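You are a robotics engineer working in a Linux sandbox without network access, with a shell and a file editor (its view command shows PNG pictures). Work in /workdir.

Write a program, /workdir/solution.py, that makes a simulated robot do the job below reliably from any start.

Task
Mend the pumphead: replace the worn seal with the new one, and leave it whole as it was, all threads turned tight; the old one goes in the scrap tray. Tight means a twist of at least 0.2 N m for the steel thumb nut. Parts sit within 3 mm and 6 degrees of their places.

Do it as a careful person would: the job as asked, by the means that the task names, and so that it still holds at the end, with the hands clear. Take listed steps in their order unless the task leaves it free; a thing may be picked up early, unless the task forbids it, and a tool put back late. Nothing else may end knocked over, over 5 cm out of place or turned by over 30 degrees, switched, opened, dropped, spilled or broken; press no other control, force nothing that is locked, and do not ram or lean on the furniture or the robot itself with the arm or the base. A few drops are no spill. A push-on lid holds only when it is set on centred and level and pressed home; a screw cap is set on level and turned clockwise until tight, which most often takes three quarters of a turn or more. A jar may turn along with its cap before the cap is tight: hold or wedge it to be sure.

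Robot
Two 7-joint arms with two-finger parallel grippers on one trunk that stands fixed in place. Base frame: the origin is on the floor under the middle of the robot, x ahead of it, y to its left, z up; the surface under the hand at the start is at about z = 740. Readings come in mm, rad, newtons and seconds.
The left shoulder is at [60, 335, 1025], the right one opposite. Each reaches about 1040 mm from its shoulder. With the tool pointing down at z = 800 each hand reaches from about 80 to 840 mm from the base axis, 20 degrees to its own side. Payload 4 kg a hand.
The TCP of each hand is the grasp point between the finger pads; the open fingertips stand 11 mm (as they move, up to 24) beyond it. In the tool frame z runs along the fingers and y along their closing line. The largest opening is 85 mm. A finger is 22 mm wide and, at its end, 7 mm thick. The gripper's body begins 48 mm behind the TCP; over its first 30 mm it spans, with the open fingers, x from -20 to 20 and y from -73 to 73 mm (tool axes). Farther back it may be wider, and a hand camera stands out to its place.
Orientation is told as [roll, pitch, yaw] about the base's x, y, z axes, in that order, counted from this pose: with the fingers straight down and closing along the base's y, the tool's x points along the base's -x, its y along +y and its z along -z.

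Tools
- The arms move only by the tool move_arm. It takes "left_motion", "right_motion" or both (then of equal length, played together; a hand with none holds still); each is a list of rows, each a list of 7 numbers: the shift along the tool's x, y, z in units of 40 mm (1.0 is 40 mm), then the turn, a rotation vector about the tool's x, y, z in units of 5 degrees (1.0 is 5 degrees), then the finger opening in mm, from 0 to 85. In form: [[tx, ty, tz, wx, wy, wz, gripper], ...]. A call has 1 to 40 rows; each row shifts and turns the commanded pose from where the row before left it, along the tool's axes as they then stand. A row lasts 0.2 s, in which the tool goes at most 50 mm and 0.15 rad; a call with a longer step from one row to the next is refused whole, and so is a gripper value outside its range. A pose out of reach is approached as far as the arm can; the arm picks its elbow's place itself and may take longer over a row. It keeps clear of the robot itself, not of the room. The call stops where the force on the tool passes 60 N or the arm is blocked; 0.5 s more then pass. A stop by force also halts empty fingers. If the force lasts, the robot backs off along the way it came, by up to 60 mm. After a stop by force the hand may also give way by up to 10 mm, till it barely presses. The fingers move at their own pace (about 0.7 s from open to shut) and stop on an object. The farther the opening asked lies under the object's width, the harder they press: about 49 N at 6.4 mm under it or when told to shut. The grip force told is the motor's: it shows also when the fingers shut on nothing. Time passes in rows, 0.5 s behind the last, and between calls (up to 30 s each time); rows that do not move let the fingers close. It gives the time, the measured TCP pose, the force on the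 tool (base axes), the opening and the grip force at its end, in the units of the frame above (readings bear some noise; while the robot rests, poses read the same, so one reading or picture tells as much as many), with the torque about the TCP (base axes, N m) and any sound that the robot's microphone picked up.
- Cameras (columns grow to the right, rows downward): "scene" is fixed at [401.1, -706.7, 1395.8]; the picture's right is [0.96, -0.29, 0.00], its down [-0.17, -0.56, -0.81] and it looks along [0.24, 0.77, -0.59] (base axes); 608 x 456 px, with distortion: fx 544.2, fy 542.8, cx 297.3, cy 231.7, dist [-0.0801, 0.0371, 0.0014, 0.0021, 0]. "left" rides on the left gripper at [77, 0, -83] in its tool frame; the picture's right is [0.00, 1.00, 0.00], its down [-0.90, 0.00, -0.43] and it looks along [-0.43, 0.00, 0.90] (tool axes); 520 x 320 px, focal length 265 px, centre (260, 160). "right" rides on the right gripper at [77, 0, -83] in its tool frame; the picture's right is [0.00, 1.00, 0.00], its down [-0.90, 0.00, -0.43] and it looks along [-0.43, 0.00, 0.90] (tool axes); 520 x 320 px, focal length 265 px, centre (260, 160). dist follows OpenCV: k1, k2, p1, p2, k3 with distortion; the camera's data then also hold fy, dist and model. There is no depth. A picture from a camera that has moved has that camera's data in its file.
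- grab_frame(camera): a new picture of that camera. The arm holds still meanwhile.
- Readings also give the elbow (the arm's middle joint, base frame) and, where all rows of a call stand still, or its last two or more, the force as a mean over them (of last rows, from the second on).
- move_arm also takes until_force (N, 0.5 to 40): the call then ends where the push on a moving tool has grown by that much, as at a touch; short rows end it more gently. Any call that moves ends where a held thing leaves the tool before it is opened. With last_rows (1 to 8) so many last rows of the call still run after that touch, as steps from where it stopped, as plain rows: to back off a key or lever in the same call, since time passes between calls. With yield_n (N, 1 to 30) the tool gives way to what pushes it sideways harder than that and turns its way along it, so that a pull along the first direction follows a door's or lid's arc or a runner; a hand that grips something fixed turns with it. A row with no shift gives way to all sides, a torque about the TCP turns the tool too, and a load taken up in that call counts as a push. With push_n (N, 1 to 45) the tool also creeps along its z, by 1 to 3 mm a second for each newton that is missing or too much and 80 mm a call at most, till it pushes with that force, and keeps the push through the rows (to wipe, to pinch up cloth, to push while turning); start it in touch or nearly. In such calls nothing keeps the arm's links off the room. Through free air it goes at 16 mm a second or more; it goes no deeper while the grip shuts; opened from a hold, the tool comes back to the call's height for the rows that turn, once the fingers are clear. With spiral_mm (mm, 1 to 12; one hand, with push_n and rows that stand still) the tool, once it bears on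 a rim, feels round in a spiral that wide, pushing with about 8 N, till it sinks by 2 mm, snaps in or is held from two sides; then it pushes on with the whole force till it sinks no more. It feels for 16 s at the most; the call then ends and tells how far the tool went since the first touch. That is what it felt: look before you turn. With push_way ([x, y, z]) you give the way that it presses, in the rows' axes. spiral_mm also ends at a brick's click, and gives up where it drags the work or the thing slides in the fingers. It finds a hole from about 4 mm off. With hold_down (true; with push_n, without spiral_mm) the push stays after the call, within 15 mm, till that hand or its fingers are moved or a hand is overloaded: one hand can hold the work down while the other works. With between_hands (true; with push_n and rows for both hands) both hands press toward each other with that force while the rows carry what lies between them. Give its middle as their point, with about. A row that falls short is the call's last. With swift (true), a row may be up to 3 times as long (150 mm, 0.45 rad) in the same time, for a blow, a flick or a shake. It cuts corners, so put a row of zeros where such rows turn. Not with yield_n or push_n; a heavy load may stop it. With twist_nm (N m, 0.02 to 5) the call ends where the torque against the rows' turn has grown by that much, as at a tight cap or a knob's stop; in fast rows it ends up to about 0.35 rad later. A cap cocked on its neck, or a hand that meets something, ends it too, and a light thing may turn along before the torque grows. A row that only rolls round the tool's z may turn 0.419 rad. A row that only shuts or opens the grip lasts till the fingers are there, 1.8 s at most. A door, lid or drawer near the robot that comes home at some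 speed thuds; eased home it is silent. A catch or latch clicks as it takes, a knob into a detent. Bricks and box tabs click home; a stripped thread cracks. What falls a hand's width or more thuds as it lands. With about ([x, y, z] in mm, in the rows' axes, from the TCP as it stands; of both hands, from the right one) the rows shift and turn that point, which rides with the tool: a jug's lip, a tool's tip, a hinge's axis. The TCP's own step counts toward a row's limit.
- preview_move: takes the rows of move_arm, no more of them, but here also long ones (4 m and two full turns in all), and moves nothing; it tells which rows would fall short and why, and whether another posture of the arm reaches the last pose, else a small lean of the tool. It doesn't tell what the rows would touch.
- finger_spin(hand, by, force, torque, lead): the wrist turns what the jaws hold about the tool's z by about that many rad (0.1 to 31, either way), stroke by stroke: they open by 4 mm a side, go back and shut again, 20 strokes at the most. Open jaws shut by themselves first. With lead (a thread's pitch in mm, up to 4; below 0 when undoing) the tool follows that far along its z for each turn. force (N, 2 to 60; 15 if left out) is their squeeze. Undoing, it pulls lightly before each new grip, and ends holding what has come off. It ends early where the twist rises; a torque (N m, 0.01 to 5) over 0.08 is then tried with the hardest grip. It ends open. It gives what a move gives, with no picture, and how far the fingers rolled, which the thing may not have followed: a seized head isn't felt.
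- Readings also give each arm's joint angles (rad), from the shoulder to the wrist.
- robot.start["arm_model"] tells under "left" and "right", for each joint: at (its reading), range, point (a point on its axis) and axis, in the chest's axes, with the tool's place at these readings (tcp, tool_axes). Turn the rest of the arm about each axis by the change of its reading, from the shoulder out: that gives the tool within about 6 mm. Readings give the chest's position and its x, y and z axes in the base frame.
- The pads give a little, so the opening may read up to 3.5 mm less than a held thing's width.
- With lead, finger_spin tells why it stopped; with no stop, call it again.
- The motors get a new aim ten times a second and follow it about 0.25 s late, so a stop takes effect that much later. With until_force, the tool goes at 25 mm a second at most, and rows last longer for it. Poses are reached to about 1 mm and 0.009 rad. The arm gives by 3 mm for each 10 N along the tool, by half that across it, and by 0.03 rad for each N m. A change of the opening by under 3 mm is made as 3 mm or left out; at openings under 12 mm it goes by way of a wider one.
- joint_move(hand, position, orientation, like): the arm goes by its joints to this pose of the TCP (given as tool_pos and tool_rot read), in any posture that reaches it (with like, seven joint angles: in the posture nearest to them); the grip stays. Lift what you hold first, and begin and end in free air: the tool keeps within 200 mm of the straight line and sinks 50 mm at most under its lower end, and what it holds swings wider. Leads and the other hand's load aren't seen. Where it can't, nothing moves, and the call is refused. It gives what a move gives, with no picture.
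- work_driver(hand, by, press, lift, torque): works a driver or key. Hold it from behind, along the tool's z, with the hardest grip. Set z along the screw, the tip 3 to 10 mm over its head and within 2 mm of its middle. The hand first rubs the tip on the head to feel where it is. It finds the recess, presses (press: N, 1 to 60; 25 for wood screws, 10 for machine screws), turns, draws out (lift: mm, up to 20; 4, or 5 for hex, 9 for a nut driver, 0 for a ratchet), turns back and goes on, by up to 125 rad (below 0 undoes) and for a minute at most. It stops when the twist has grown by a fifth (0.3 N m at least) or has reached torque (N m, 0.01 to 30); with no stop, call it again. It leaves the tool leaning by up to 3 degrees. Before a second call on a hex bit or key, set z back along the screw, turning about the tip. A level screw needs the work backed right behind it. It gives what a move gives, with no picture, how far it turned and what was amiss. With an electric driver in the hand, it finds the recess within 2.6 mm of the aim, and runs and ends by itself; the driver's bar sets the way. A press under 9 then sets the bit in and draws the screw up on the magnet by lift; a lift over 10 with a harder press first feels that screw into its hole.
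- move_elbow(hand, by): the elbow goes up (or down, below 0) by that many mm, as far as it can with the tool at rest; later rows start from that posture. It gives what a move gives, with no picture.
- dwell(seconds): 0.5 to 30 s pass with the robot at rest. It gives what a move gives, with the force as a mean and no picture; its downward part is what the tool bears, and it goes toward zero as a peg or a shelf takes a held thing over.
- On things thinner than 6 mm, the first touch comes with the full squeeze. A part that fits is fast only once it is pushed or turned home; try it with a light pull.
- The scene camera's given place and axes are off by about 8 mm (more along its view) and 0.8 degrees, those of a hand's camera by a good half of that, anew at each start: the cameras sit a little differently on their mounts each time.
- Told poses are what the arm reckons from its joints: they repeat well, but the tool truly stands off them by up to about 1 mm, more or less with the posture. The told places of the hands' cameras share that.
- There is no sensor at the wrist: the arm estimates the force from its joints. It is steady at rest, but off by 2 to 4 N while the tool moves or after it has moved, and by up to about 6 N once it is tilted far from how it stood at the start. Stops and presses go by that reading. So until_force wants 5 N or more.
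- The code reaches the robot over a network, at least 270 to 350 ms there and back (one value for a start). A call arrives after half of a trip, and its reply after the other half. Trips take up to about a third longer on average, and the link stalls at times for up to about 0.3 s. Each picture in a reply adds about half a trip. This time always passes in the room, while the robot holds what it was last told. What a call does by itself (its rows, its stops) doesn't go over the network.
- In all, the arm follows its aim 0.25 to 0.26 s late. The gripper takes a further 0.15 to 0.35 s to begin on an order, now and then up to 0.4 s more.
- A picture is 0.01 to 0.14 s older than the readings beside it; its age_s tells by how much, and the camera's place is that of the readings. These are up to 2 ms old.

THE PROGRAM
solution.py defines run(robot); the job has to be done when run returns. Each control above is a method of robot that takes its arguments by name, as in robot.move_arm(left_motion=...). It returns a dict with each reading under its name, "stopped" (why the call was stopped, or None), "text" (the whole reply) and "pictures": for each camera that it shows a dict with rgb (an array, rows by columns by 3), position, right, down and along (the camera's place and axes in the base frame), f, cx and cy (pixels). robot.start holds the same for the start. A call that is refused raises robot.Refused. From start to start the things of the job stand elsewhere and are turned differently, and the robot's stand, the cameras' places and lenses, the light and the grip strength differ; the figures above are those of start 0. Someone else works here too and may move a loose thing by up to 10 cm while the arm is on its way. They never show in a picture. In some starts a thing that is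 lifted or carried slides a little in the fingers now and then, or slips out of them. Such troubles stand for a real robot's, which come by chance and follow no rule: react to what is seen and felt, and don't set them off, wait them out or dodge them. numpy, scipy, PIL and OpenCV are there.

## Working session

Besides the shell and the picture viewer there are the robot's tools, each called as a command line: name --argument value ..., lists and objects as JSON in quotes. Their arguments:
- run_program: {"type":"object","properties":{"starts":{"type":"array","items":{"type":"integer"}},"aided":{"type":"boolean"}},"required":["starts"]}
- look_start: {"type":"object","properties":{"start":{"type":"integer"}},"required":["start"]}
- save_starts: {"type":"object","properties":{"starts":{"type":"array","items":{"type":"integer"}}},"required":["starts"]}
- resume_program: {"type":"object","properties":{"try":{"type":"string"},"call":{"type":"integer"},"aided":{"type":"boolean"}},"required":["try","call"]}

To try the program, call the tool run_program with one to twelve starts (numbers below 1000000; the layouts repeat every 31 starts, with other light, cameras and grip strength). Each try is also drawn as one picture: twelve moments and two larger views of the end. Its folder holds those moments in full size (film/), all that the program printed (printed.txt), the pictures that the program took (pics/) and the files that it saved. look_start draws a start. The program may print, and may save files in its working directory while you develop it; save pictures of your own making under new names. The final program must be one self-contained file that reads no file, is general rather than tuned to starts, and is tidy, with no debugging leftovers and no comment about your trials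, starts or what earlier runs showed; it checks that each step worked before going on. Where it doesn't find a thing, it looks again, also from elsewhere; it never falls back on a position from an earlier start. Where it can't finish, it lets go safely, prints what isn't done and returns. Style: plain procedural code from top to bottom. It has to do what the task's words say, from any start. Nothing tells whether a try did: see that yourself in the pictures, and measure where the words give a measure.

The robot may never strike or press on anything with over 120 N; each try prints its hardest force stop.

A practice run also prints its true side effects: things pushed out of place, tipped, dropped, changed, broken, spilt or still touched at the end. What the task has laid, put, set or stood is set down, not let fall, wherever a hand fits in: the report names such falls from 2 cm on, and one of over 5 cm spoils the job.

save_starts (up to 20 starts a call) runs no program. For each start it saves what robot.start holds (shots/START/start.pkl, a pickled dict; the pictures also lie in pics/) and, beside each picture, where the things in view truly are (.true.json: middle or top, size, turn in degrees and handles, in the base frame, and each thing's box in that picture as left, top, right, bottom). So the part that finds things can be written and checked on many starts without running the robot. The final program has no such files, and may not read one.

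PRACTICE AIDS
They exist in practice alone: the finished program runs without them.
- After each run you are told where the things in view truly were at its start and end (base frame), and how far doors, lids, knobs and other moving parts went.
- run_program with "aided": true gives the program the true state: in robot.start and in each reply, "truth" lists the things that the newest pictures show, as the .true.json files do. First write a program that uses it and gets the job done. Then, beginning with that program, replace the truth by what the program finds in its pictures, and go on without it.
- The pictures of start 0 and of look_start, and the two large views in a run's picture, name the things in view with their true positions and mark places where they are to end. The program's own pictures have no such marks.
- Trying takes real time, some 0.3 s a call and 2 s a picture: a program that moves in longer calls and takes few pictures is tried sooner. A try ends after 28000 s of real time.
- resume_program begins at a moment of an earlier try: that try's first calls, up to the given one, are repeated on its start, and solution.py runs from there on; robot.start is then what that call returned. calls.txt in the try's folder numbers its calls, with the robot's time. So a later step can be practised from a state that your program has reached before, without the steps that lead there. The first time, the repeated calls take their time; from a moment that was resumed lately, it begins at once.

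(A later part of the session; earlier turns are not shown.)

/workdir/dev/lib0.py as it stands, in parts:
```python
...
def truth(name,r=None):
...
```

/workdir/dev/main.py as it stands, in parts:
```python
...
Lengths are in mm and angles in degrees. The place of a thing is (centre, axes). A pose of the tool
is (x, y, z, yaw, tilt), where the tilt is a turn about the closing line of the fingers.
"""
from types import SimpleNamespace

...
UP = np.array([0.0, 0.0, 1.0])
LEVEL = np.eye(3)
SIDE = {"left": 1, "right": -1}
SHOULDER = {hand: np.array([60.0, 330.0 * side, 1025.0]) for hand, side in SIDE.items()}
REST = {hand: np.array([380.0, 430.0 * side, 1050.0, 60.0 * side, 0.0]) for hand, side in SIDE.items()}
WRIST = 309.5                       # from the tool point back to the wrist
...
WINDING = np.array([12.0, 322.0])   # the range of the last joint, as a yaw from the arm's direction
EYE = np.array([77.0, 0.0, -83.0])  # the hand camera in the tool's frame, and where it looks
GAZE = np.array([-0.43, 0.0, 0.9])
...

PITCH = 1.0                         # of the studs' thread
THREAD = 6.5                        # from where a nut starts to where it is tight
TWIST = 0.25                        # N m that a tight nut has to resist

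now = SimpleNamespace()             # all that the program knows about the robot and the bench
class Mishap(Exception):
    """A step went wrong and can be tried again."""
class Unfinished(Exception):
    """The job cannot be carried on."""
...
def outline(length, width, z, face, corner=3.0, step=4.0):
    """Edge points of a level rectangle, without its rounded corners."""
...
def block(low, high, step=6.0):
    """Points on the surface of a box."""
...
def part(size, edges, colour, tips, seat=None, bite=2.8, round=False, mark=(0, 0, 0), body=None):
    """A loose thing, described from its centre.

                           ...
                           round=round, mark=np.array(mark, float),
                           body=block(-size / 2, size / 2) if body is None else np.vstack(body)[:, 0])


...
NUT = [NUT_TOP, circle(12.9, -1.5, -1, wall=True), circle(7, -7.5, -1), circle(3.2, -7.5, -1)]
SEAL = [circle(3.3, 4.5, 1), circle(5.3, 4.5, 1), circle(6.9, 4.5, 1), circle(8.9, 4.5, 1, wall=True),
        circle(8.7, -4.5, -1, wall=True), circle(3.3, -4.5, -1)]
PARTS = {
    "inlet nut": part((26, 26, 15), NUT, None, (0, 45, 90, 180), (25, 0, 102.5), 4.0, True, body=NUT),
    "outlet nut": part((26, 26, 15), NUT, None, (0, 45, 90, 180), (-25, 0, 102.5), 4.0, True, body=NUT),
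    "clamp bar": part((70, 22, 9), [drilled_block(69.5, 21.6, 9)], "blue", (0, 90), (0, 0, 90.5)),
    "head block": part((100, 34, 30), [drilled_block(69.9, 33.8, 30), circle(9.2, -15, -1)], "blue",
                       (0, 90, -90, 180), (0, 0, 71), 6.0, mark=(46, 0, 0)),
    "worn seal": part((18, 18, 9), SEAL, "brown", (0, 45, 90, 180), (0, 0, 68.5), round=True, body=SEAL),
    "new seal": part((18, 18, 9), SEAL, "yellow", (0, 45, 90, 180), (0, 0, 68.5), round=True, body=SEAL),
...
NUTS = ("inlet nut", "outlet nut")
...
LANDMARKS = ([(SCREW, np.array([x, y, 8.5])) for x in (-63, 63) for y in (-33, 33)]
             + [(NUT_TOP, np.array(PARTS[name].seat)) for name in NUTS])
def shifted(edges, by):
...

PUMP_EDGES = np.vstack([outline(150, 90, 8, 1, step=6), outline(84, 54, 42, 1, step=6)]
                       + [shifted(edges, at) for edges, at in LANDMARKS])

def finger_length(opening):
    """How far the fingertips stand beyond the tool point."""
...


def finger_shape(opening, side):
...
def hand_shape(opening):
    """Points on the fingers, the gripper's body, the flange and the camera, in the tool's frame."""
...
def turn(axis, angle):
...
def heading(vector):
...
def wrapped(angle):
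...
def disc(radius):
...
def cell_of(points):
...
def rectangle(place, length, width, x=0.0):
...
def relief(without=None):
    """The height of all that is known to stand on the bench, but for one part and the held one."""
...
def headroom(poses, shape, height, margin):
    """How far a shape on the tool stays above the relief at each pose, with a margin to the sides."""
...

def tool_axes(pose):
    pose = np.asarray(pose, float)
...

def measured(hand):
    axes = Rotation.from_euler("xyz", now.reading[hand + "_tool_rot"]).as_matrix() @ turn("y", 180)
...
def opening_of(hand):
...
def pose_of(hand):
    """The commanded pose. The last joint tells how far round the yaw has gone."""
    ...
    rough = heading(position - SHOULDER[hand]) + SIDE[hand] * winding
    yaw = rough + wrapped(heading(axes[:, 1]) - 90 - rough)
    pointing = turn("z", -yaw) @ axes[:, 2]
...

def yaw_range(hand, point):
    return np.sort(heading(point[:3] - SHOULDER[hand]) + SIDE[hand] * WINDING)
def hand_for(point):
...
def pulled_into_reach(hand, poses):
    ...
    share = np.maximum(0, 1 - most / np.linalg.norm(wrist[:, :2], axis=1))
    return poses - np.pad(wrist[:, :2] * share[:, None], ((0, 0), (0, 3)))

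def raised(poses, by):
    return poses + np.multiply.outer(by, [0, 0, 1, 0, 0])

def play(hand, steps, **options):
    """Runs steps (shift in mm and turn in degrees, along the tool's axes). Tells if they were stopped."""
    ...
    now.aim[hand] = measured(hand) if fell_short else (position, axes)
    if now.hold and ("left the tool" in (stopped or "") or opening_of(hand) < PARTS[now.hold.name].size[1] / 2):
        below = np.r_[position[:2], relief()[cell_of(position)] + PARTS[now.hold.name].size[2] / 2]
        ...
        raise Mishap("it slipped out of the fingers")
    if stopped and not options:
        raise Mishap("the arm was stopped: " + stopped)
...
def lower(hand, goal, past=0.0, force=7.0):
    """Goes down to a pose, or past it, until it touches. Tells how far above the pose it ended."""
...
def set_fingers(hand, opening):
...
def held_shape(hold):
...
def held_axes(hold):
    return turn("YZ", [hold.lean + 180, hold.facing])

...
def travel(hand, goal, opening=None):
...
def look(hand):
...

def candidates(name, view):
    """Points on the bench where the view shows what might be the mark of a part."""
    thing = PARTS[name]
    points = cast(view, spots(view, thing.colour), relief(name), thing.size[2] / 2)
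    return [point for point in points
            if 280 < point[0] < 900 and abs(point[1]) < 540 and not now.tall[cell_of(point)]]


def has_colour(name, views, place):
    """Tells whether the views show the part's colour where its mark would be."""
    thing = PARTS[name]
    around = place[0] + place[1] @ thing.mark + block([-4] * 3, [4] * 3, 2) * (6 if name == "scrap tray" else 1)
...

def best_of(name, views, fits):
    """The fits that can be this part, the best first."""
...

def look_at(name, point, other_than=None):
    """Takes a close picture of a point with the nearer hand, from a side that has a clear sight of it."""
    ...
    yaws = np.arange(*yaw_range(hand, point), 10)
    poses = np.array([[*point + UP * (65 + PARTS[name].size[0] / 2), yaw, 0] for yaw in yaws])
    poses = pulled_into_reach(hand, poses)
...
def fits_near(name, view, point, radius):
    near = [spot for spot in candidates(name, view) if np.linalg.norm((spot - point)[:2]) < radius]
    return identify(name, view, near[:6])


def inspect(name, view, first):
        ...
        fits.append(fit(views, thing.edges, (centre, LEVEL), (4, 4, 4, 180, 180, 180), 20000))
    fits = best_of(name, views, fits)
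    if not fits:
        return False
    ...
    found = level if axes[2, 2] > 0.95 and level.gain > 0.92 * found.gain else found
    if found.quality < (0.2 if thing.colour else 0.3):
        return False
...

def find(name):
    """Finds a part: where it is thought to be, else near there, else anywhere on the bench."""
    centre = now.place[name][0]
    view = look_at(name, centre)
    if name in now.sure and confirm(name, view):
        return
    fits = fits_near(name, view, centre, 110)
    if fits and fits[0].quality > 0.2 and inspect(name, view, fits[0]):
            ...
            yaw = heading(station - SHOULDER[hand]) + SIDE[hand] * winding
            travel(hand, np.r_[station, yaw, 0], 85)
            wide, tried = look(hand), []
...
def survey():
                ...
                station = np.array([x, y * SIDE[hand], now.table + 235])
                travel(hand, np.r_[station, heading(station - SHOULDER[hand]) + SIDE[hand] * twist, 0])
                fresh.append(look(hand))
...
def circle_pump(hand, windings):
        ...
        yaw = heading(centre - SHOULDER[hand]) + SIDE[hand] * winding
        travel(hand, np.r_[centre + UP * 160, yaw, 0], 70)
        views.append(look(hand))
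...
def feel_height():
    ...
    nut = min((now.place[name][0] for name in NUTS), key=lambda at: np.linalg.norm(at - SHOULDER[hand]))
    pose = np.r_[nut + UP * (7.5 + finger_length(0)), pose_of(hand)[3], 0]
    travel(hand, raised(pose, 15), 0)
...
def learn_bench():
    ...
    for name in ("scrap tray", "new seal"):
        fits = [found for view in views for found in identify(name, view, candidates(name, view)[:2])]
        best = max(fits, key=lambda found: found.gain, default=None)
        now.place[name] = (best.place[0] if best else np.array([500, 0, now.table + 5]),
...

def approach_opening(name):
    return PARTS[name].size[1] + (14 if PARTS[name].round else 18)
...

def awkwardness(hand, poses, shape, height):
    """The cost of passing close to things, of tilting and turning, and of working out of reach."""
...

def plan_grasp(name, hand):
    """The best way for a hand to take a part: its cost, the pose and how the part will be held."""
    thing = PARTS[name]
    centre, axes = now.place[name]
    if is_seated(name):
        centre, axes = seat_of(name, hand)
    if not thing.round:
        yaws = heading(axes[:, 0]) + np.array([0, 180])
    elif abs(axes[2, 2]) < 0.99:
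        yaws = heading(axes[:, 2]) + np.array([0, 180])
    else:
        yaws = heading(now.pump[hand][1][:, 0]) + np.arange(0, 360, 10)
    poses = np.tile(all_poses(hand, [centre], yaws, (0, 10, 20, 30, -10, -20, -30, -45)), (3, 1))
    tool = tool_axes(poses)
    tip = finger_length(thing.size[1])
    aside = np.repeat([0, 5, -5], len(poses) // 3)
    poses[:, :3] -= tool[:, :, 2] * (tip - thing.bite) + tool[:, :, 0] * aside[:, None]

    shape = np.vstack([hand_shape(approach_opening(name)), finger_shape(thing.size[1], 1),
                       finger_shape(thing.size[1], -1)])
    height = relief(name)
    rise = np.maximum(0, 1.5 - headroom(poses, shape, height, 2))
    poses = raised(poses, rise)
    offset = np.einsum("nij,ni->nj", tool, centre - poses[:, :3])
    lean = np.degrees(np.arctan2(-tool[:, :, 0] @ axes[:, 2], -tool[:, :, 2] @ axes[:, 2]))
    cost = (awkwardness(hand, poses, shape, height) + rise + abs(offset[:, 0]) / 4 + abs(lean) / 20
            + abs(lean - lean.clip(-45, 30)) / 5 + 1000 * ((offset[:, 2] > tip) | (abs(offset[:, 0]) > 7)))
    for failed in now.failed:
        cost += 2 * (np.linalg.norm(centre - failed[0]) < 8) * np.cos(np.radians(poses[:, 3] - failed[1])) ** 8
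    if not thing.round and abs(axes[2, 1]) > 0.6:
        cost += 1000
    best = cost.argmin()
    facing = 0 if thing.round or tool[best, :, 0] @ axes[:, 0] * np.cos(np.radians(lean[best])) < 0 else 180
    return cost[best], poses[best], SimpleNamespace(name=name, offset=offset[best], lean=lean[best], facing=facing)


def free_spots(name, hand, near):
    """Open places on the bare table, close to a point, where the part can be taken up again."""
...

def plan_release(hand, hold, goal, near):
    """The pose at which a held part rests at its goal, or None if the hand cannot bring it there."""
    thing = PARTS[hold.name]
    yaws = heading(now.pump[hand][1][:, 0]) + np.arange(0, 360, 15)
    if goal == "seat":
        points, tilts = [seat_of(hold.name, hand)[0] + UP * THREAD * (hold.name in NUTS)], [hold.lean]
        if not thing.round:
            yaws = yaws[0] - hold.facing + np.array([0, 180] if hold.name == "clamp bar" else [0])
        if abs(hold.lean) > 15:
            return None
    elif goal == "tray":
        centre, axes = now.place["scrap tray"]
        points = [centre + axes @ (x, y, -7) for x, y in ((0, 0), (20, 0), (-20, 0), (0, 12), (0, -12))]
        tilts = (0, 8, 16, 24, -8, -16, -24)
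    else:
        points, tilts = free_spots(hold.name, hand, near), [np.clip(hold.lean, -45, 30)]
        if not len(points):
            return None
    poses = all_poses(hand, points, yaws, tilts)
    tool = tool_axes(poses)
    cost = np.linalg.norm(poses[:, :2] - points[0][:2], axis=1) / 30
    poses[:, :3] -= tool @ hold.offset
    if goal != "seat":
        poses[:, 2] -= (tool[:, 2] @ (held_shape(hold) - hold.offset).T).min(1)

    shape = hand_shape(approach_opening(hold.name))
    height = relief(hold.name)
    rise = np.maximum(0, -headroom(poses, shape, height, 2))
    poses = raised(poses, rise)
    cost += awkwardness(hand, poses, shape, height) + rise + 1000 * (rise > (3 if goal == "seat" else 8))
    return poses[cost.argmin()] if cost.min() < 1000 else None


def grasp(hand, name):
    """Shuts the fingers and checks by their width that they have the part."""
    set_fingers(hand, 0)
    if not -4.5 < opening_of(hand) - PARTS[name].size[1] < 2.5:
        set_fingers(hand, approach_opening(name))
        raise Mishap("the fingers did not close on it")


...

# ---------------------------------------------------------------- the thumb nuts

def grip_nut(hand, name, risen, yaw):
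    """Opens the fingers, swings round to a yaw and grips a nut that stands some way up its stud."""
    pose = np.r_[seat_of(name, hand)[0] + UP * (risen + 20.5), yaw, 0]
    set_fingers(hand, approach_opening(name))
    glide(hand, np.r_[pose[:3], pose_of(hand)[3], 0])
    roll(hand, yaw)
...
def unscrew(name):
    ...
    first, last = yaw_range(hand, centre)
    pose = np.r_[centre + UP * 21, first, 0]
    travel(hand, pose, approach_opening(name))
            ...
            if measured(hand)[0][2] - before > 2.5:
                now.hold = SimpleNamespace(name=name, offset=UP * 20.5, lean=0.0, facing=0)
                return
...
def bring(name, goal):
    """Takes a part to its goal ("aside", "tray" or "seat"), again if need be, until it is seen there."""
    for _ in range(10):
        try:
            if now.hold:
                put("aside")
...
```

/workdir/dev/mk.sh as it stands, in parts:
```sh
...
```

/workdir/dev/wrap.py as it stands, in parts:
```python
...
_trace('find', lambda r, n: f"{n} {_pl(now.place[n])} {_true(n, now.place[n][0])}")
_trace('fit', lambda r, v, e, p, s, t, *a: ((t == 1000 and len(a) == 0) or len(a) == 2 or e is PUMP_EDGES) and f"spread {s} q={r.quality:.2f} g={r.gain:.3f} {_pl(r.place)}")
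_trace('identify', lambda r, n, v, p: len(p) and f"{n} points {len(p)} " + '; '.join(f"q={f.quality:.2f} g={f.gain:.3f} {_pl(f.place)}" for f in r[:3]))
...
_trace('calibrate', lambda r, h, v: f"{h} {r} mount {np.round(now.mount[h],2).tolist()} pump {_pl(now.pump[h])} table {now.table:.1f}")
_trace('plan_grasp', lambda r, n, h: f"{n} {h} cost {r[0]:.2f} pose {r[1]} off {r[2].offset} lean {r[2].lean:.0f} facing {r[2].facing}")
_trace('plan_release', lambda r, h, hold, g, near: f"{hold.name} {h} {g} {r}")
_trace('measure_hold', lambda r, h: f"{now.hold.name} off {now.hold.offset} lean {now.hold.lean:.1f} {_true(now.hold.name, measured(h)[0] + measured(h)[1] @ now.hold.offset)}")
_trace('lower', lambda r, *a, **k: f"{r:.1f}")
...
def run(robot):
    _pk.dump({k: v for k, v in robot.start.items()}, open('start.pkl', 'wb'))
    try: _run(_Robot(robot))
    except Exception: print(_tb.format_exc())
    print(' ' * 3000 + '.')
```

View /tmp/m1.png

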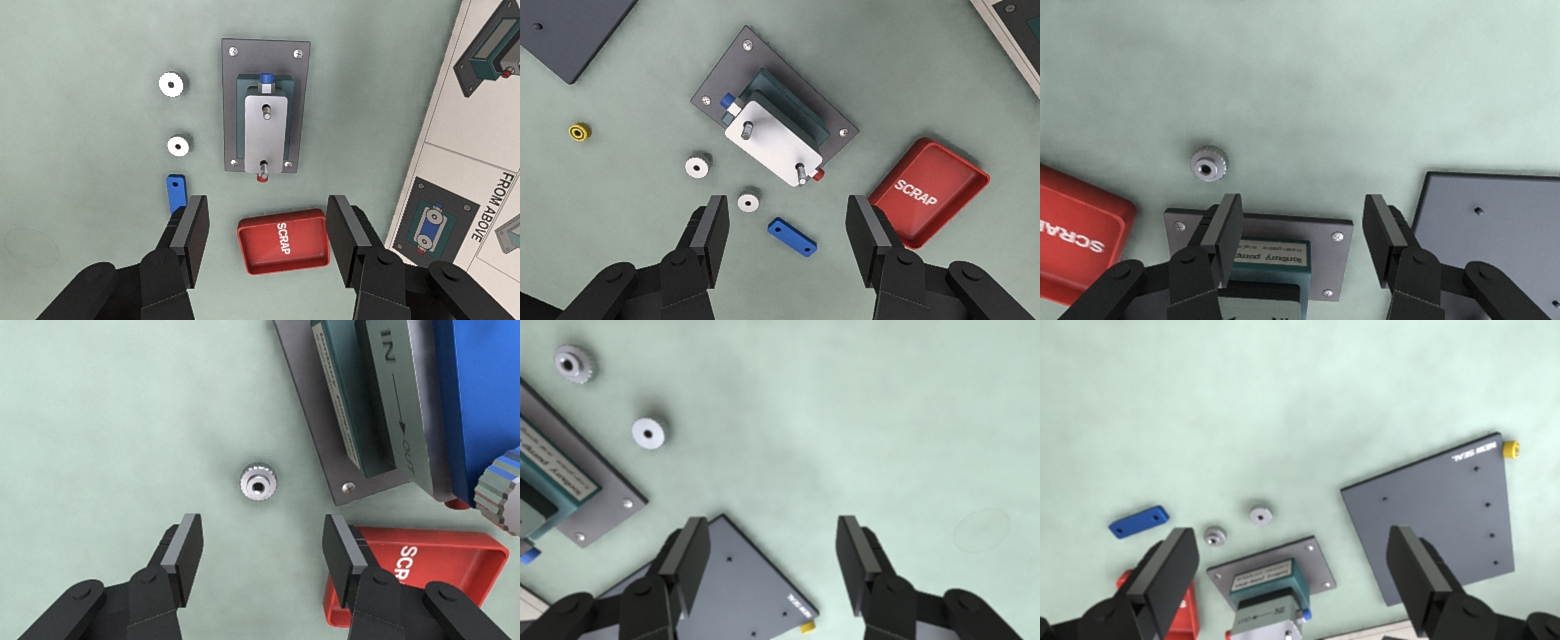

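```bash
cd /workdir/dev && cat > ed.py <<'EOF'
class Ed:
    def __init__(s,f='main.py'): s.f=f; s.s=open(f).read()
    def rep(s,a,b):
        assert s.s.count(a)==1,(s.s.count(a),a)
        s.s=s.s.replace(a,b)
    def all(s,a,b):
        assert a in s.s,a
        s.s=s.s.replace(a,b)
    def sub(s,start,end,new):
        i=s.s.index(start); j=s.s.index(end,i); s.s=s.s[:i]+new+s.s[j:]
    def save(s): open(s.f,'w').write(s.s)
EOF
python - <<'EOF'
from ed import Ed
e=Ed()
# six-part poses
e.rep("is (x, y, z, yaw, tilt), where the tilt is a turn about the closing line of the fingers.","is (x, y, z, yaw, tilt, cant): the tilt turns it about the closing line of the fingers, and the cant\nlifts one finger above the other.")
e.rep("60.0 * side, 0.0])","60.0 * side, 0, 0])")
e.sub("def tool_axes(pose)","def measured",'''def pose_at(point, yaw, tilt=0.0, cant=0.0):
    return np.r_[point[:3], yaw, tilt, cant]


def tool_axes(pose):
    return turn("ZYX", pose[..., 3:] * [1, -1, 1]) @ turn("y", 180)


''')
e.sub("    yaw = rough + wrapped(heading(axes[:, 1])","def yaw_range",'''    yaw, pitch, cant = Rotation.from_matrix(axes @ turn("y", 180)).as_euler("ZYX", degrees=True)
    return pose_at(position, rough + wrapped(yaw - rough), -pitch, cant)


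''')
e.rep("((0, 0), (0, 3)))","((0, 0), (0, 4)))")
e.rep("[0, 0, 1, 0, 0])","[0, 0, 1, 0, 0, 0])")
e.rep("np.array([[*point + UP * (65 + PARTS[name].size[0] / 2), yaw, 0] for yaw in yaws])","np.array([pose_at(point + UP * (65 + PARTS[name].size[0] / 2), yaw) for yaw in yaws])")
e.rep("np.r_[station, yaw, 0]","pose_at(station, yaw)")
e.rep("np.r_[station, heading(station - SHOULDER[hand]) + SIDE[hand] * twist, 0]","pose_at(station, heading(station - SHOULDER[hand]) + SIDE[hand] * twist)")
e.rep("np.r_[centre + UP * 160, yaw, 0]","pose_at(centre + UP * 160, yaw)")
e.rep("np.r_[nut + UP * (7.5 + finger_length(0)), pose_of(hand)[3], 0]","pose_at(nut + UP * (7.5 + finger_length(0)), pose_of(hand)[3])")
e.rep("np.r_[seat_of(name, hand)[0] + UP * (risen + 20.5), yaw, 0]","pose_at(seat_of(name, hand)[0] + UP * (risen + 20.5), yaw)")
e.rep("np.r_[pose[:3], pose_of(hand)[3], 0]","pose_at(pose, pose_of(hand)[3])")
e.rep("np.r_[centre + UP * 21, first, 0]","pose_at(centre + UP * 21, first)")
# slips
e.sub("    if now.hold and (\"left the tool\"","    if stopped and not options",'''    if now.hold and ("left the tool" in (stopped or "") or opening_of(hand) < now.hold.width * 0.7):
        name, now.hold, position = now.hold.name, None, measured(hand)[0]
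        now.place[name] = np.r_[position[:2], relief(name)[cell_of(position)] + PARTS[name].size[2] / 2], LEVEL
        raise Mishap("it slipped out of the fingers")
''')
e.rep('''    return turn("YZ", [hold.lean + 180, hold.facing])''','''    return turn("YZX", [hold.lean + 180, hold.facing, hold.tip])''')
# shapes
e.rep("body=block(-size / 2, size / 2) if body is None else np.vstack(body)[:, 0])","body=block(-size / 2, size / 2) if body is None else np.vstack(body))")
e.all("body=NUT)","body=[np.vstack(NUT)[:, 0]])")
e.all("body=SEAL)","body=[np.vstack(SEAL)[:, 0]])")
e.rep("6.0, mark=(46, 0, 0)),","6.0, mark=(46, 0, 0),\n                       body=[block((-35, -17, -15), (35, 17, 15)), block((-50, -5, -5), (50, 5, 5))]),")
e.sub("PUMP_EDGES = ","def finger_length",'''BASE_EDGES = np.vstack([outline(150, 90, 8, 1, step=6), outline(84, 54, 42, 1, step=6)]
                       + [shifted(*landmark) for landmark in LANDMARKS[:4]])
PUMP_EDGES = np.vstack([BASE_EDGES] + [shifted(*landmark) for landmark in LANDMARKS[4:]])


''')
# finding
e.sub("def candidates(name","def has_colour",'''def candidates(name, view):
    """For each spot that might be the mark of a part, the points on its ray where the mark could be."""
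    thing = PARTS[name]
    pixels, height = spots(view, thing.colour), relief(name)
    lows = cast(view, pixels, height, thing.size[2] / 2)
    highs = cast(view, pixels, cv2.dilate(height, disc(thing.size[0] / 2)), thing.size[2] / 2)
    return [np.linspace(low, high, int(np.linalg.norm(high - low) / 24 + 1.5)) for low, high in zip(lows, highs)
            if 280 < low[0] < 900 and abs(low[1]) < 540 and not now.tall[cell_of(low)]]


''')
e.sub("def best_of(name","def look_at(name",'''def can_rest(name, place, slack):
    """Tells whether a part would touch something at this place without sinking into it."""
    points = place[0] + PARTS[name].body @ place[1].T
    height, cells = relief(name), cell_of(points)
    return ((points[:, 2] - cv2.erode(height, disc(10))[cells]).min() > -slack
            and (points[:, 2] - cv2.dilate(height, disc(6))[cells]).min() < slack + 6)


def best_of(name, views, fits, slack):
    """The fits that can be this part, the best first."""
    return sorted((found for found in fits if has_colour(name, views, found.place)
                   and not is_other_part(name, found.place[0]) and can_rest(name, found.place, slack)),
                  key=lambda found: -found.gain)


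def identify(name, view, rays):
    """Fits a part on its way down onto its seat, and along each ray in the ways it can lie."""
    thing = PARTS[name]
    fits = []
    if thing.seat:
        seat, axes = seat_of(name, view.hand)
        fits.append(fit([view], thing.edges, (seat + UP * 25, axes), (3, 3, 26, 0, 0, 3), 3000))
    edges = shifted(thing.edges, -thing.mark)
    slack = 15 if name == "scrap tray" else 7
    for point in [point for ray in rays for point in ray]:
        sight = Rotation.align_vectors([point - view.eye], [UP])[0].as_matrix()
        for tip in thing.tips:
            spin = 0 if thing.round and tip % 180 == 0 else 180
            found = fit([view], edges, (point, turn("x", tip)), (slack, slack, 14, 0, 0, spin),
                        (5000 if thing.round else 10000) if spin else 1000, sight)
            found.place = found.place[0] - found.place[1] @ thing.mark, found.place[1]
            fits.append(found)
    return best_of(name, [view], fits, 12)


''')
e.rep('''    near = [spot for spot in candidates(name, view) if np.linalg.norm((spot - point)[:2]) < radius]
    return identify(name, view, near[:6])
''','''    rays = [ray for ray in candidates(name, view) if np.linalg.norm(ray - point, axis=1).min() < radius]
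    return identify(name, view, rays[:6])
''')
e.rep("    fits = best_of(name, views, fits)\n","    fits = best_of(name, views, fits, 5)\n")
e.rep("    if found.quality < (0.2 if thing.colour else 0.3):","    if found.quality < 0.2 or found.gain < (0.1 if thing.colour else 0.13):")
e.rep("def find(name):",'''def track_pump(view):
    """Follows the pump if a knock has shifted it."""
    centre, axes = now.pump[view.hand]
    still = fit([view], BASE_EDGES, (centre, axes), (0.3, 0.3, 0, 0, 0, 0.2), 50)
    moved = fit([view], BASE_EDGES, (centre, axes), (8, 8, 0, 0, 0, 6), 3000)
    if moved.quality > 0.2 and moved.gain > 1.25 * still.gain:
        seated = [name for name in now.place if is_seated(name)]
        shift, twist = moved.place[0] - centre, moved.place[1] @ axes.T
        now.pump = {hand: (centre + shift, twist @ axes) for hand, (centre, axes) in now.pump.items()}
        now.place.update({name: seat_of(name, view.hand) for name in seated})


def find(name):''')
e.rep('''    view = look_at(name, centre)
    if name in now.sure and confirm''','''    view = look_at(name, centre)
    if np.linalg.norm((centre - now.pump[view.hand][0])[:2]) < 40:
        track_pump(view)
    if name in now.sure and confirm''')
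e.rep("fits_near(name, view, centre, 110)","fits_near(name, view, centre, 130)")
e.rep("""    centre, axes = now.place[name]
    seat, pump = seat_of(name, hand_for(centre))
""","""    centre, axes = now.place[name]
    if not PARTS[name].seat:
        return False
    seat, pump = seat_of(name, hand_for(centre))
""")
# taking and putting
e.sub("def approach_opening","def awkwardness",'''def all_poses(hand, points, yaws, tilts, cants=(0,)):
    """Every combination, with the yaws brought into the wrist's range."""
    poses = np.array([[*point, *angles] for point in points for angles in product(yaws, tilts, cants)], float)
    lowest = heading(poses[:, :3] - SHOULDER[hand]) + (-10 if hand == "left" else -350)
    poses[:, 3] = lowest + (poses[:, 3] - lowest) % 360
    return poses


''')
e.rep("from types import SimpleNamespace","from itertools import product\nfrom types import SimpleNamespace")
e.rep("TWIST = 0.25  ","CLEARANCE = 16                      # by which the fingers open wider than a part\nTWIST = 0.25  ")
e.sub("def plan_grasp","def free_spots",'''def plan_grasp(name, hand):
    """The best way for a hand to take a part: its cost, the pose and how the part will be held."""
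    thing = PARTS[name]
    centre, axes = seat_of(name, hand) if is_seated(name) else now.place[name]
    tip = 0
    if not thing.round:
        tip = 90 * round(np.degrees(np.arctan2(axes[2, 1], axes[2, 2])) / 90)
        axes = axes @ turn("x", -tip)
        yaws = heading(axes[:, 1]) + np.array([90, 270])
    elif abs(axes[2, 2]) < 0.98:
        yaws = heading(axes[:, 2]) + np.array([0, 180])
    else:
        yaws = heading(now.pump[hand][1][:, 0]) + np.arange(0, 360, 10)
    width = thing.size[2 if tip % 180 else 1]
    length = finger_length(width)
    poses = np.tile(all_poses(hand, [centre], yaws, (0, 10, 20, 30, -10, -20, -30, -45)), (3, 1))
    tool = tool_axes(poses)
    aside = np.repeat([0, 5, -5], len(poses) // 3)
    poses[:, :3] -= tool[:, :, 2] * (length - thing.bite) + tool[:, :, 0] * aside[:, None]

    shape = np.vstack([hand_shape(width + CLEARANCE), finger_shape(width, 1), finger_shape(width, -1)])
    height = relief(name)
    rise = np.maximum(0, 1.5 - headroom(poses, shape, height, 2))
    poses = raised(poses, rise)
    offset = np.einsum("nij,ni->nj", tool, centre - poses[:, :3])
    lean = np.degrees(np.arctan2(-tool[:, :, 0] @ axes[:, 2], -tool[:, :, 2] @ axes[:, 2]))
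    cost = (awkwardness(hand, poses, shape, height) + rise + abs(offset[:, 0]) / 4 + abs(lean) / 20
            + abs(lean - lean.clip(*TILTS)) / 2 + 1000 * ((offset[:, 2] > length) | (abs(offset[:, 0]) > 7)))
    for failed in now.failed:
        cost += 2 * (np.linalg.norm(centre - failed[0]) < 8) * np.cos(np.radians(poses[:, 3] - failed[1])) ** 8
    best = cost.argmin()
    facing = 0 if thing.round or tool[best, :, 1] @ axes[:, 1] > 0 else 180
    return cost[best], poses[best], SimpleNamespace(name=name, width=width, offset=offset[best], lean=lean[best],
                                                    facing=facing, tip=tip)


''')
e.rep("EYE = np.array","TILTS = (-45, 30)                   # beyond these the flange or the camera meets the table\nEYE = np.array")
e.sub("def plan_release","# ---------------------------------------------------------------- the thumb nuts",'''def plan_release(hand, hold, goal, near):
    """The pose at which a held part rests at its goal, or None if the hand cannot bring it there.

    Aside, a part that is not upright is turned toward upright as far as the hand can.
    """
    thing = PARTS[hold.name]
    yaws, cants = heading(now.pump[hand][1][:, 0]) + np.arange(0, 360, 15), [0]
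    if goal == "seat":
        points, tilts = [seat_of(hold.name, hand)[0] + UP * THREAD * (hold.name in NUTS)], [hold.lean]
        if not thing.round:
            yaws = yaws[0] - hold.facing + np.array([0, 180] if hold.name == "clamp bar" else [0])
        if abs(hold.lean) > 15 or hold.tip:
            return None
    elif goal == "tray":
        centre, axes = now.place["scrap tray"]
        points = [centre + axes @ (x, y, -7) for x, y in ((0, 0), (20, 0), (-20, 0), (0, 12), (0, -12))]
        tilts = (0, 8, 16, 24, -8, -16, -24)
    else:
        points, tilts = free_spots(hold.name, hand, near), [np.clip(hold.lean, *TILTS)]
        if hold.tip:
            cants = [np.sign(hold.tip) * (57 if hold.facing else -57)]
        if not len(points):
            return None
    poses = all_poses(hand, points, yaws, tilts, cants)
    tool = tool_axes(poses)
    cost = np.linalg.norm(poses[:, :2] - points[0][:2], axis=1) / 30
    poses[:, :3] -= tool @ hold.offset
    if goal != "seat":
        poses[:, 2] -= (tool[:, 2] @ (held_shape(hold) - hold.offset).T).min(1)

    shape = hand_shape(hold.width + CLEARANCE)
    height = relief(hold.name)
    rise = np.maximum(0, -headroom(poses, shape, height, 2))
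    poses = raised(poses, rise)
    most = 3 if goal == "seat" else 19 if hold.tip else 8
    cost += awkwardness(hand, poses, shape, height) + rise + 1000 * (rise > most)
    return poses[cost.argmin()] if cost.min() < 1000 else None


def grasp(hand, width):
    """Shuts the fingers and checks by their opening that they have the part."""
    set_fingers(hand, 0)
    if not -4.5 < opening_of(hand) - width < 2.5:
        set_fingers(hand, width + CLEARANCE)
        raise Mishap("the fingers did not close on it")


def take(name, goal):
    plans = {hand: plan_grasp(name, hand) for hand in SIDE}
    costs = {hand: cost + 0.3 * (hand != now.hand) + 2 * (plan_release(hand, hold, goal, pose) is None)
             for hand, (cost, pose, hold) in plans.items()}
    hand = min(costs, key=costs.get)
    if costs[hand] >= 1000:
        raise Unfinished(f"the {name} lies where the fingers cannot take it")
    _, pose, hold = plans[hand]
    now.failed.append((now.place[name][0], pose[3]))
    now.sure.discard(name)
    travel(hand, pose, hold.width + CLEARANCE)
    set_fingers(hand, hold.width + CLEARANCE)
    if lower(hand, pose) > 3:
        raise Mishap("the fingers landed on something")
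    grasp(hand, hold.width)
    now.failed.pop()
    now.hold = hold


def measure_hold(view):
    """Finds how the part sits between the fingers now."""
    hold, edges = now.hold, PARTS[now.hold.name].edges
    position, axes = measured(view.hand)
    place = position + axes @ (hold.offset * [1, 0, 1]), axes @ held_axes(hold)
    steady = fit([view], edges, place, (2.5, 0.5, 0, 0, 0, 0), 200, axes, axes)
    slid = fit([view], edges, place, (9, 0.5, 7, 0, 25, 0), 10000, axes, axes)
    found = slid if slid.gain > 1.2 * steady.gain else steady
    if found.quality > 0.2:
        hold.offset = axes.T @ (found.place[0] - position)
        hold.lean += Rotation.from_matrix(found.place[1] @ place[1].T).as_rotvec(degrees=True) @ axes[:, 1]


def push_home(hand, pose):
    """Lowers the held part onto the studs or the piston, feeling for the hole if it catches."""
    if lower(hand, pose, past=6) > 3.5:
        play(hand, np.zeros((2, 6)), push_n=10, spiral_mm=4)
        pose = np.r_[measured(hand)[0][:2], pose[2:]]
        play(hand, np.tile([0, 0, -4, 0, 0, 0], (4, 1)))
        now.aim[hand] = measured(hand)
        if lower(hand, pose, past=6) > 3.5:
            raise Mishap("it did not go down onto its seat")
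    if now.hold.name not in NUTS:
        lower(hand, pose, past=9, force=18 if now.hold.name == "new seal" else 8)


def put(goal):
    """Puts the held part on its seat, in the tray or aside. Tells if this hand could do that."""
    hand, name = now.hand, now.hold.name
    for checked in (False, True):
        pose = plan_release(hand, now.hold, goal, pose_of(hand))
        if pose is None:
            return False
        travel(hand, pose)
        if not checked:
            view = look(hand)
            measure_hold(view)
            if goal == "seat":
                track_pump(view)
    if goal == "seat":
        push_home(hand, pose)
    elif lower(hand, pose, past=0 if now.hold.tip else 10) > 8:
        now.bare[rectangle((pose[:3], LEVEL), 50, 50)] = False
        raise Mishap("something is in the way under it")

    hold, now.hold = now.hold, None
    position, axes = measured(hand)
    centre = position + axes @ hold.offset
    centre[2] = {"aside": now.table, "tray": now.table + 4}.get(goal, 0) + PARTS[name].size[2] / 2
    now.place[name] = seat_of(name, hand) if goal == "seat" else (centre, turn("z", pose[3] + hold.facing))
    set_fingers(hand, hold.width + CLEARANCE)
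    if hold.tip:
        play(hand, np.tile([0, 0, -5, 0, 0, 0], (8, 1)))
    elif abs(hold.lean - pose[4]) < 10:
        now.sure.add(name)
    if goal == "seat" and name in NUTS:
        screw_on(hand, name)
    return True


''')
e.all("approach_opening(name)","NUT_WIDTH + CLEARANCE")
e.rep("    grasp(hand, name)\n","    grasp(hand, NUT_WIDTH)\n")
e.rep("PITCH = 1.0 ","NUT_WIDTH = 26\nPITCH = 1.0 ")
e.rep("SimpleNamespace(name=name, offset=UP * 20.5, lean=0.0, facing=0)","SimpleNamespace(name=name, width=NUT_WIDTH, offset=UP * 20.5, lean=0.0, facing=0, tip=0)")
e.rep("    for _ in range(10):\n        try:\n            if now.hold:","    for _ in range(14):\n        try:\n            if now.hold:")
e.rep("""        fits = [found for view in views for found in identify(name, view, candidates(name, view)[:2])]
""","""        fits = [found for view in views[2:6] + close[near] for found in identify(name, view, candidates(name, view)[:1])]
""") if False else None
e.save()
w=Ed('wrap.py')
w.rep("""_trace('measure_hold', lambda r, h: f"{now.hold.name} off {now.hold.offset} lean {now.hold.lean:.1f} {_true(now.hold.name, measured(h)[0] + measured(h)[1] @ now.hold.offset)}")""",
"""_trace('measure_hold', lambda r, v: f"{now.hold.name} off {now.hold.offset} lean {now.hold.lean:.1f} {_true(now.hold.name, measured(v.hand)[0] + measured(v.hand)[1] @ now.hold.offset)}")
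_trace('track_pump', lambda r, v: f"{_pl(now.pump[v.hand])} TRUE {[(o['centre'], o['yaw']) for o in _D.truth.get('wash housing', [])]}")""")
w.rep("or e is PUMP_EDGES)","or e is PUMP_EDGES or e is BASE_EDGES)")
w.rep("facing {r[2].facing}","facing {r[2].facing} tip {r[2].tip}")
w.rep("""    try: _run(_Robot(robot))
""","""    try: (_resume if '_resume' in globals() else _run)(_Robot(robot))
""")
w.save()
EOF
cat > /tmp/t.py <<'EOF'
import sys; sys.path.insert(0,'/workdir/dev')
from off import *
setup('/workdir/runs/019_start9'); vars(now).update(pickle.load(open(sorted(glob.glob('/workdir/runs/019_start9/state*'))[-1],'rb')))
# geometry self-checks: the planned hold reproduces the place, and the release turns it toward upright
for name,ax in (('head block',turn('ZX',[30,90])),('head block',turn('ZX',[30,-90])),('head block',turn('ZX',[130,180])),('clamp bar',turn('ZX',[200,90])),('clamp bar',turn('ZY',[200,25])),('inlet nut',turn('x',180)),('inlet nut',turn('ZX',[20,90])),('new seal',turn('x',180)),('new seal',turn('ZX',[20,90])),('new seal',turn('ZX',[20,40]))):
    old=now.place[name]; c=np.array([520,-200.,0]); c[2]=now.table-(PARTS[name].body@ax.T)[:,2].min(); now.place[name]=c,ax
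    cost,pose,hold=plan_grasp(name,'right'); T=tool_axes(pose); A=T@held_axes(hold)
    r=plan_release('right',hold,'aside',pose)
    print(name,'cost %.1f'%cost,pose,hold.offset,'lean %.0f'%hold.lean,hold.facing,hold.tip,'agree',np.round([A[:,2]@ax[:,2],A[:,0]@ax[:,0]],2).tolist(),'->',r,None if r is None else np.degrees(np.arccos((tool_axes(r)@held_axes(hold))[2,2])).round())
    now.place[name]=old
EOF
python /tmp/t.py
```

```text
head block cost 0.2 [ 520.  -200.   774.3 -150.     0.     0. ] [ 0.   0.  17.5] lean 0 180 90 agree [1.0, 1.0] -> [ 462.7 -192.7  776.7  -29.8    0.    57. ] 33.0
head block cost 0.2 [ 520.  -200.   774.3 -150.     0.     0. ] [ 0.   0.  17.5] lean 0 180 -90 agree [1.0, 1.0] -> [ 484.7 -180.   776.7  -89.8    0.   -57. ] 33.0
head block cost 0.0 [ 520.  -200.   771.9  -50.     0.     0. ] [ 0.   0.  17.1] lean 0 180 180 agree [1.0, 1.0] -> [ 462.9 -192.5  778.   -29.8    0.    57. ] 123.0
clamp bar cost 0.2 [ 520.  -200.   772.3 -160.     0.     0. ] [ 0.   0.  21.5] lean 0 0 90 agree [1.0, 1.0] -> [ 507.4 -174.6  774.8 -104.8    0.   -57. ] 33.0
clamp bar cost 1.5 [ 520.  -200.   779.9 -160.     0.     0. ] [ 0.   0.  21.2] lean 25 0 0 agree [1.0, 1.0] -> [ 485.5 -162.2  765.   -59.8   25.     0. ] nan
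inlet nut cost 64.8 [ 517.2 -195.2  767.4  -59.8   30.     0. ] [ 5.2 -0.  20.2] lean -150 0 0 agree [1.0, -0.5] -> [ 499.  -185.6  764.1  -59.8  -45.     0. ] 105.0
inlet nut cost 13.9 [ 523.4 -209.3  769.8 -250.    30.     0. ] [ 0.   0.  19.8] lean -60 0 0 agree [1.0, 0.0] -> [ 497.  -182.1  763.2  -59.8  -45.     0. ] 15.0
new seal cost 67.0 [ 516.8 -194.5  767.7  -59.8   30.     0. ] [ 6.2  0.  23.5] lean -150 0 0 agree [1.0, -0.5] -> [ 500.6 -188.2  763.9  -59.8  -45.     0. ] 105.0
new seal cost 14.5 [ 523.7 -210.1  767.7 -250.    30.     0. ] [ 0.3  0.  21.9] lean -60 0 0 agree [1.0, 0.0] -> [ 497.9 -183.6  763.9  -59.8  -45.     0. ] 15.0
new seal cost 2.4 [ 520.  -200.   770.2 -250.     0.     0. ] [ 0.   0.  21.4] lean -40 0 0 agree [1.0, 0.0] -> [ 496.9 -181.9  764.6  -59.8  -40.     0. ] 0.0/tmp/t.py:9: RuntimeWarning: invalid value encountered in arccos
  print(name,'cost %.1f'%cost,pose,hold.offset,'lean %.0f'%hold.lean,hold.facing,hold.tip,'agree',np.round([A[:,2]@ax[:,2],A[:,0]@ax[:,0]],2).tolist(),'->',r,None if r is None else np.degrees(np.arccos((tool_axes(r)@held_axes(hold))[2,2])).round())
```

```bash
cd /workdir/dev && cat > mkres.py <<'EOF'
# usage: mkres.py run call 'python statements'  -> builds solution.py that resumes with the saved state
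import sys,pickle,base64,zlib,subprocess
run,call,body=sys.argv[1],int(sys.argv[2]),sys.argv[3]
blob=base64.b64encode(zlib.compress(open(f'/workdir/runs/{run}/state{call:03d}.pkl','rb').read())).decode()
open('/tmp/res.py','w').write(f'''
import base64 as _b, zlib as _z
_STEPS=[("inlet nut", "aside"), ("outlet nut", "aside"), ("clamp bar", "aside"), ("head block", "aside"), ("worn seal", "tray"), ("new seal", "seat"), ("head block", "seat"), ("clamp bar", "seat"), ("outlet nut", "seat"), ("inlet nut", "seat")]
def _resume(robot):
    vars(now).update(_pk.loads(_z.decompress(_b.b64decode("{blob}"))))
    now.robot, now.reading, now.random = robot, robot.start, np.random.default_rng(1)
    _D.n = {call}; _D.last = set()
'''+''.join('    '+l+'\n' for l in body.split('\n')))
subprocess.run(['/workdir/dev/mk.sh','/tmp/res.py'])
EOF
ls ../runs/019_start9/state* ../runs/019_start17/state*; tail -3 ../runs/019_start9/calls.txt; python mkres.py 019_start9 $(ls ../runs/019_start9/state* | tail -1 | grep -o '[0-9]*.pkl' | cut -c1-3) 'for s in _STEPS[4:]: bring(*s)
withdraw()'
```

```text
../runs/019_start17/state043.pkl
../runs/019_start17/state103.pkl
../runs/019_start17/state164.pkl
../runs/019_start17/state183.pkl
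../runs/019_start17/state202.pkl
../runs/019_start9/state043.pkl
../runs/019_start9/state102.pkl
../runs/019_start9/state162.pkl
../runs/019_start9/state180.pkl
../runs/019_start9/state197.pkl
198 497.6 s move_arm
199 501.8 s move_arm
200 502.1 s grab_frame
built
```

resume_program --try "runs/019_start9" --call 197 --aided true

```text
start 9: the program ran to its end; ended at 1064 s after 270 calls; force stops 0; side effects: none; picture: runs/020_start9/film.png
truly, at the start (base frame, mm): wash housing middle [638.0, 50.0, 789.0], turned -90.0 degrees; seal middle [587.0, 36.0, 749.0], turned 87.0 degrees; steel head block middle [638.0, 50.0, 811.0], turned -90.0 degrees; clamp bar middle [638.0, 50.0, 830.0], turned -90.0 degrees; steel thumb nut middle [638.0, 75.0, 842.0], turned -90.0 degrees; steel thumb nut middle [638.0, 25.0, 842.0], turned -90.0 degrees; scrap top [611.0, -88.0, 744.0], turned -88.0 degrees; dark parts board middle [506.0, 282.0, 746.0], turned -128.0 degrees; scrap tray middle [611.0, -88.0, 751.0], turned -88.0 degrees; pump leaflet middle [858.0, 69.0, 873.0], turned -90.0 degrees
truly, at the end (base frame, mm): wash housing middle [638.0, 50.0, 789.0], turned -90.0 degrees; steel head block middle [639.0, 51.0, 811.0], turned -90.0 degrees; clamp bar middle [638.0, 51.0, 830.0], turned -90.0 degrees; steel thumb nut middle [638.0, 75.0, 842.0], turned -174.0 degrees; steel thumb nut middle [638.0, 25.0, 842.0], turned 10.0 degrees; worn seal middle [610.0, -89.0, 748.0], turned -97.0 degrees; scrap top [611.0, -88.0, 744.0], turned -88.0 degrees; dark parts board middle [506.0, 282.0, 746.0], turned -128.0 degrees; red fitting middle [452.0, 687.0, 747.0], turned 90.0 degrees
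                                                                                                                                                                                                                                                                                                                                                                                                                                                                                                                                                                                                                                                                                                                                                                                                                                                                                                                                                                                                                                                                                                                                                                                                                                                                                                                                                                                                                                                                                                                                                                                                                                                                                                                                                                                                                                                                                                                                                                                                                                                                                                                                                                                                                                                                                                                                                                                                                                                                                                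                                                                                                  .
```

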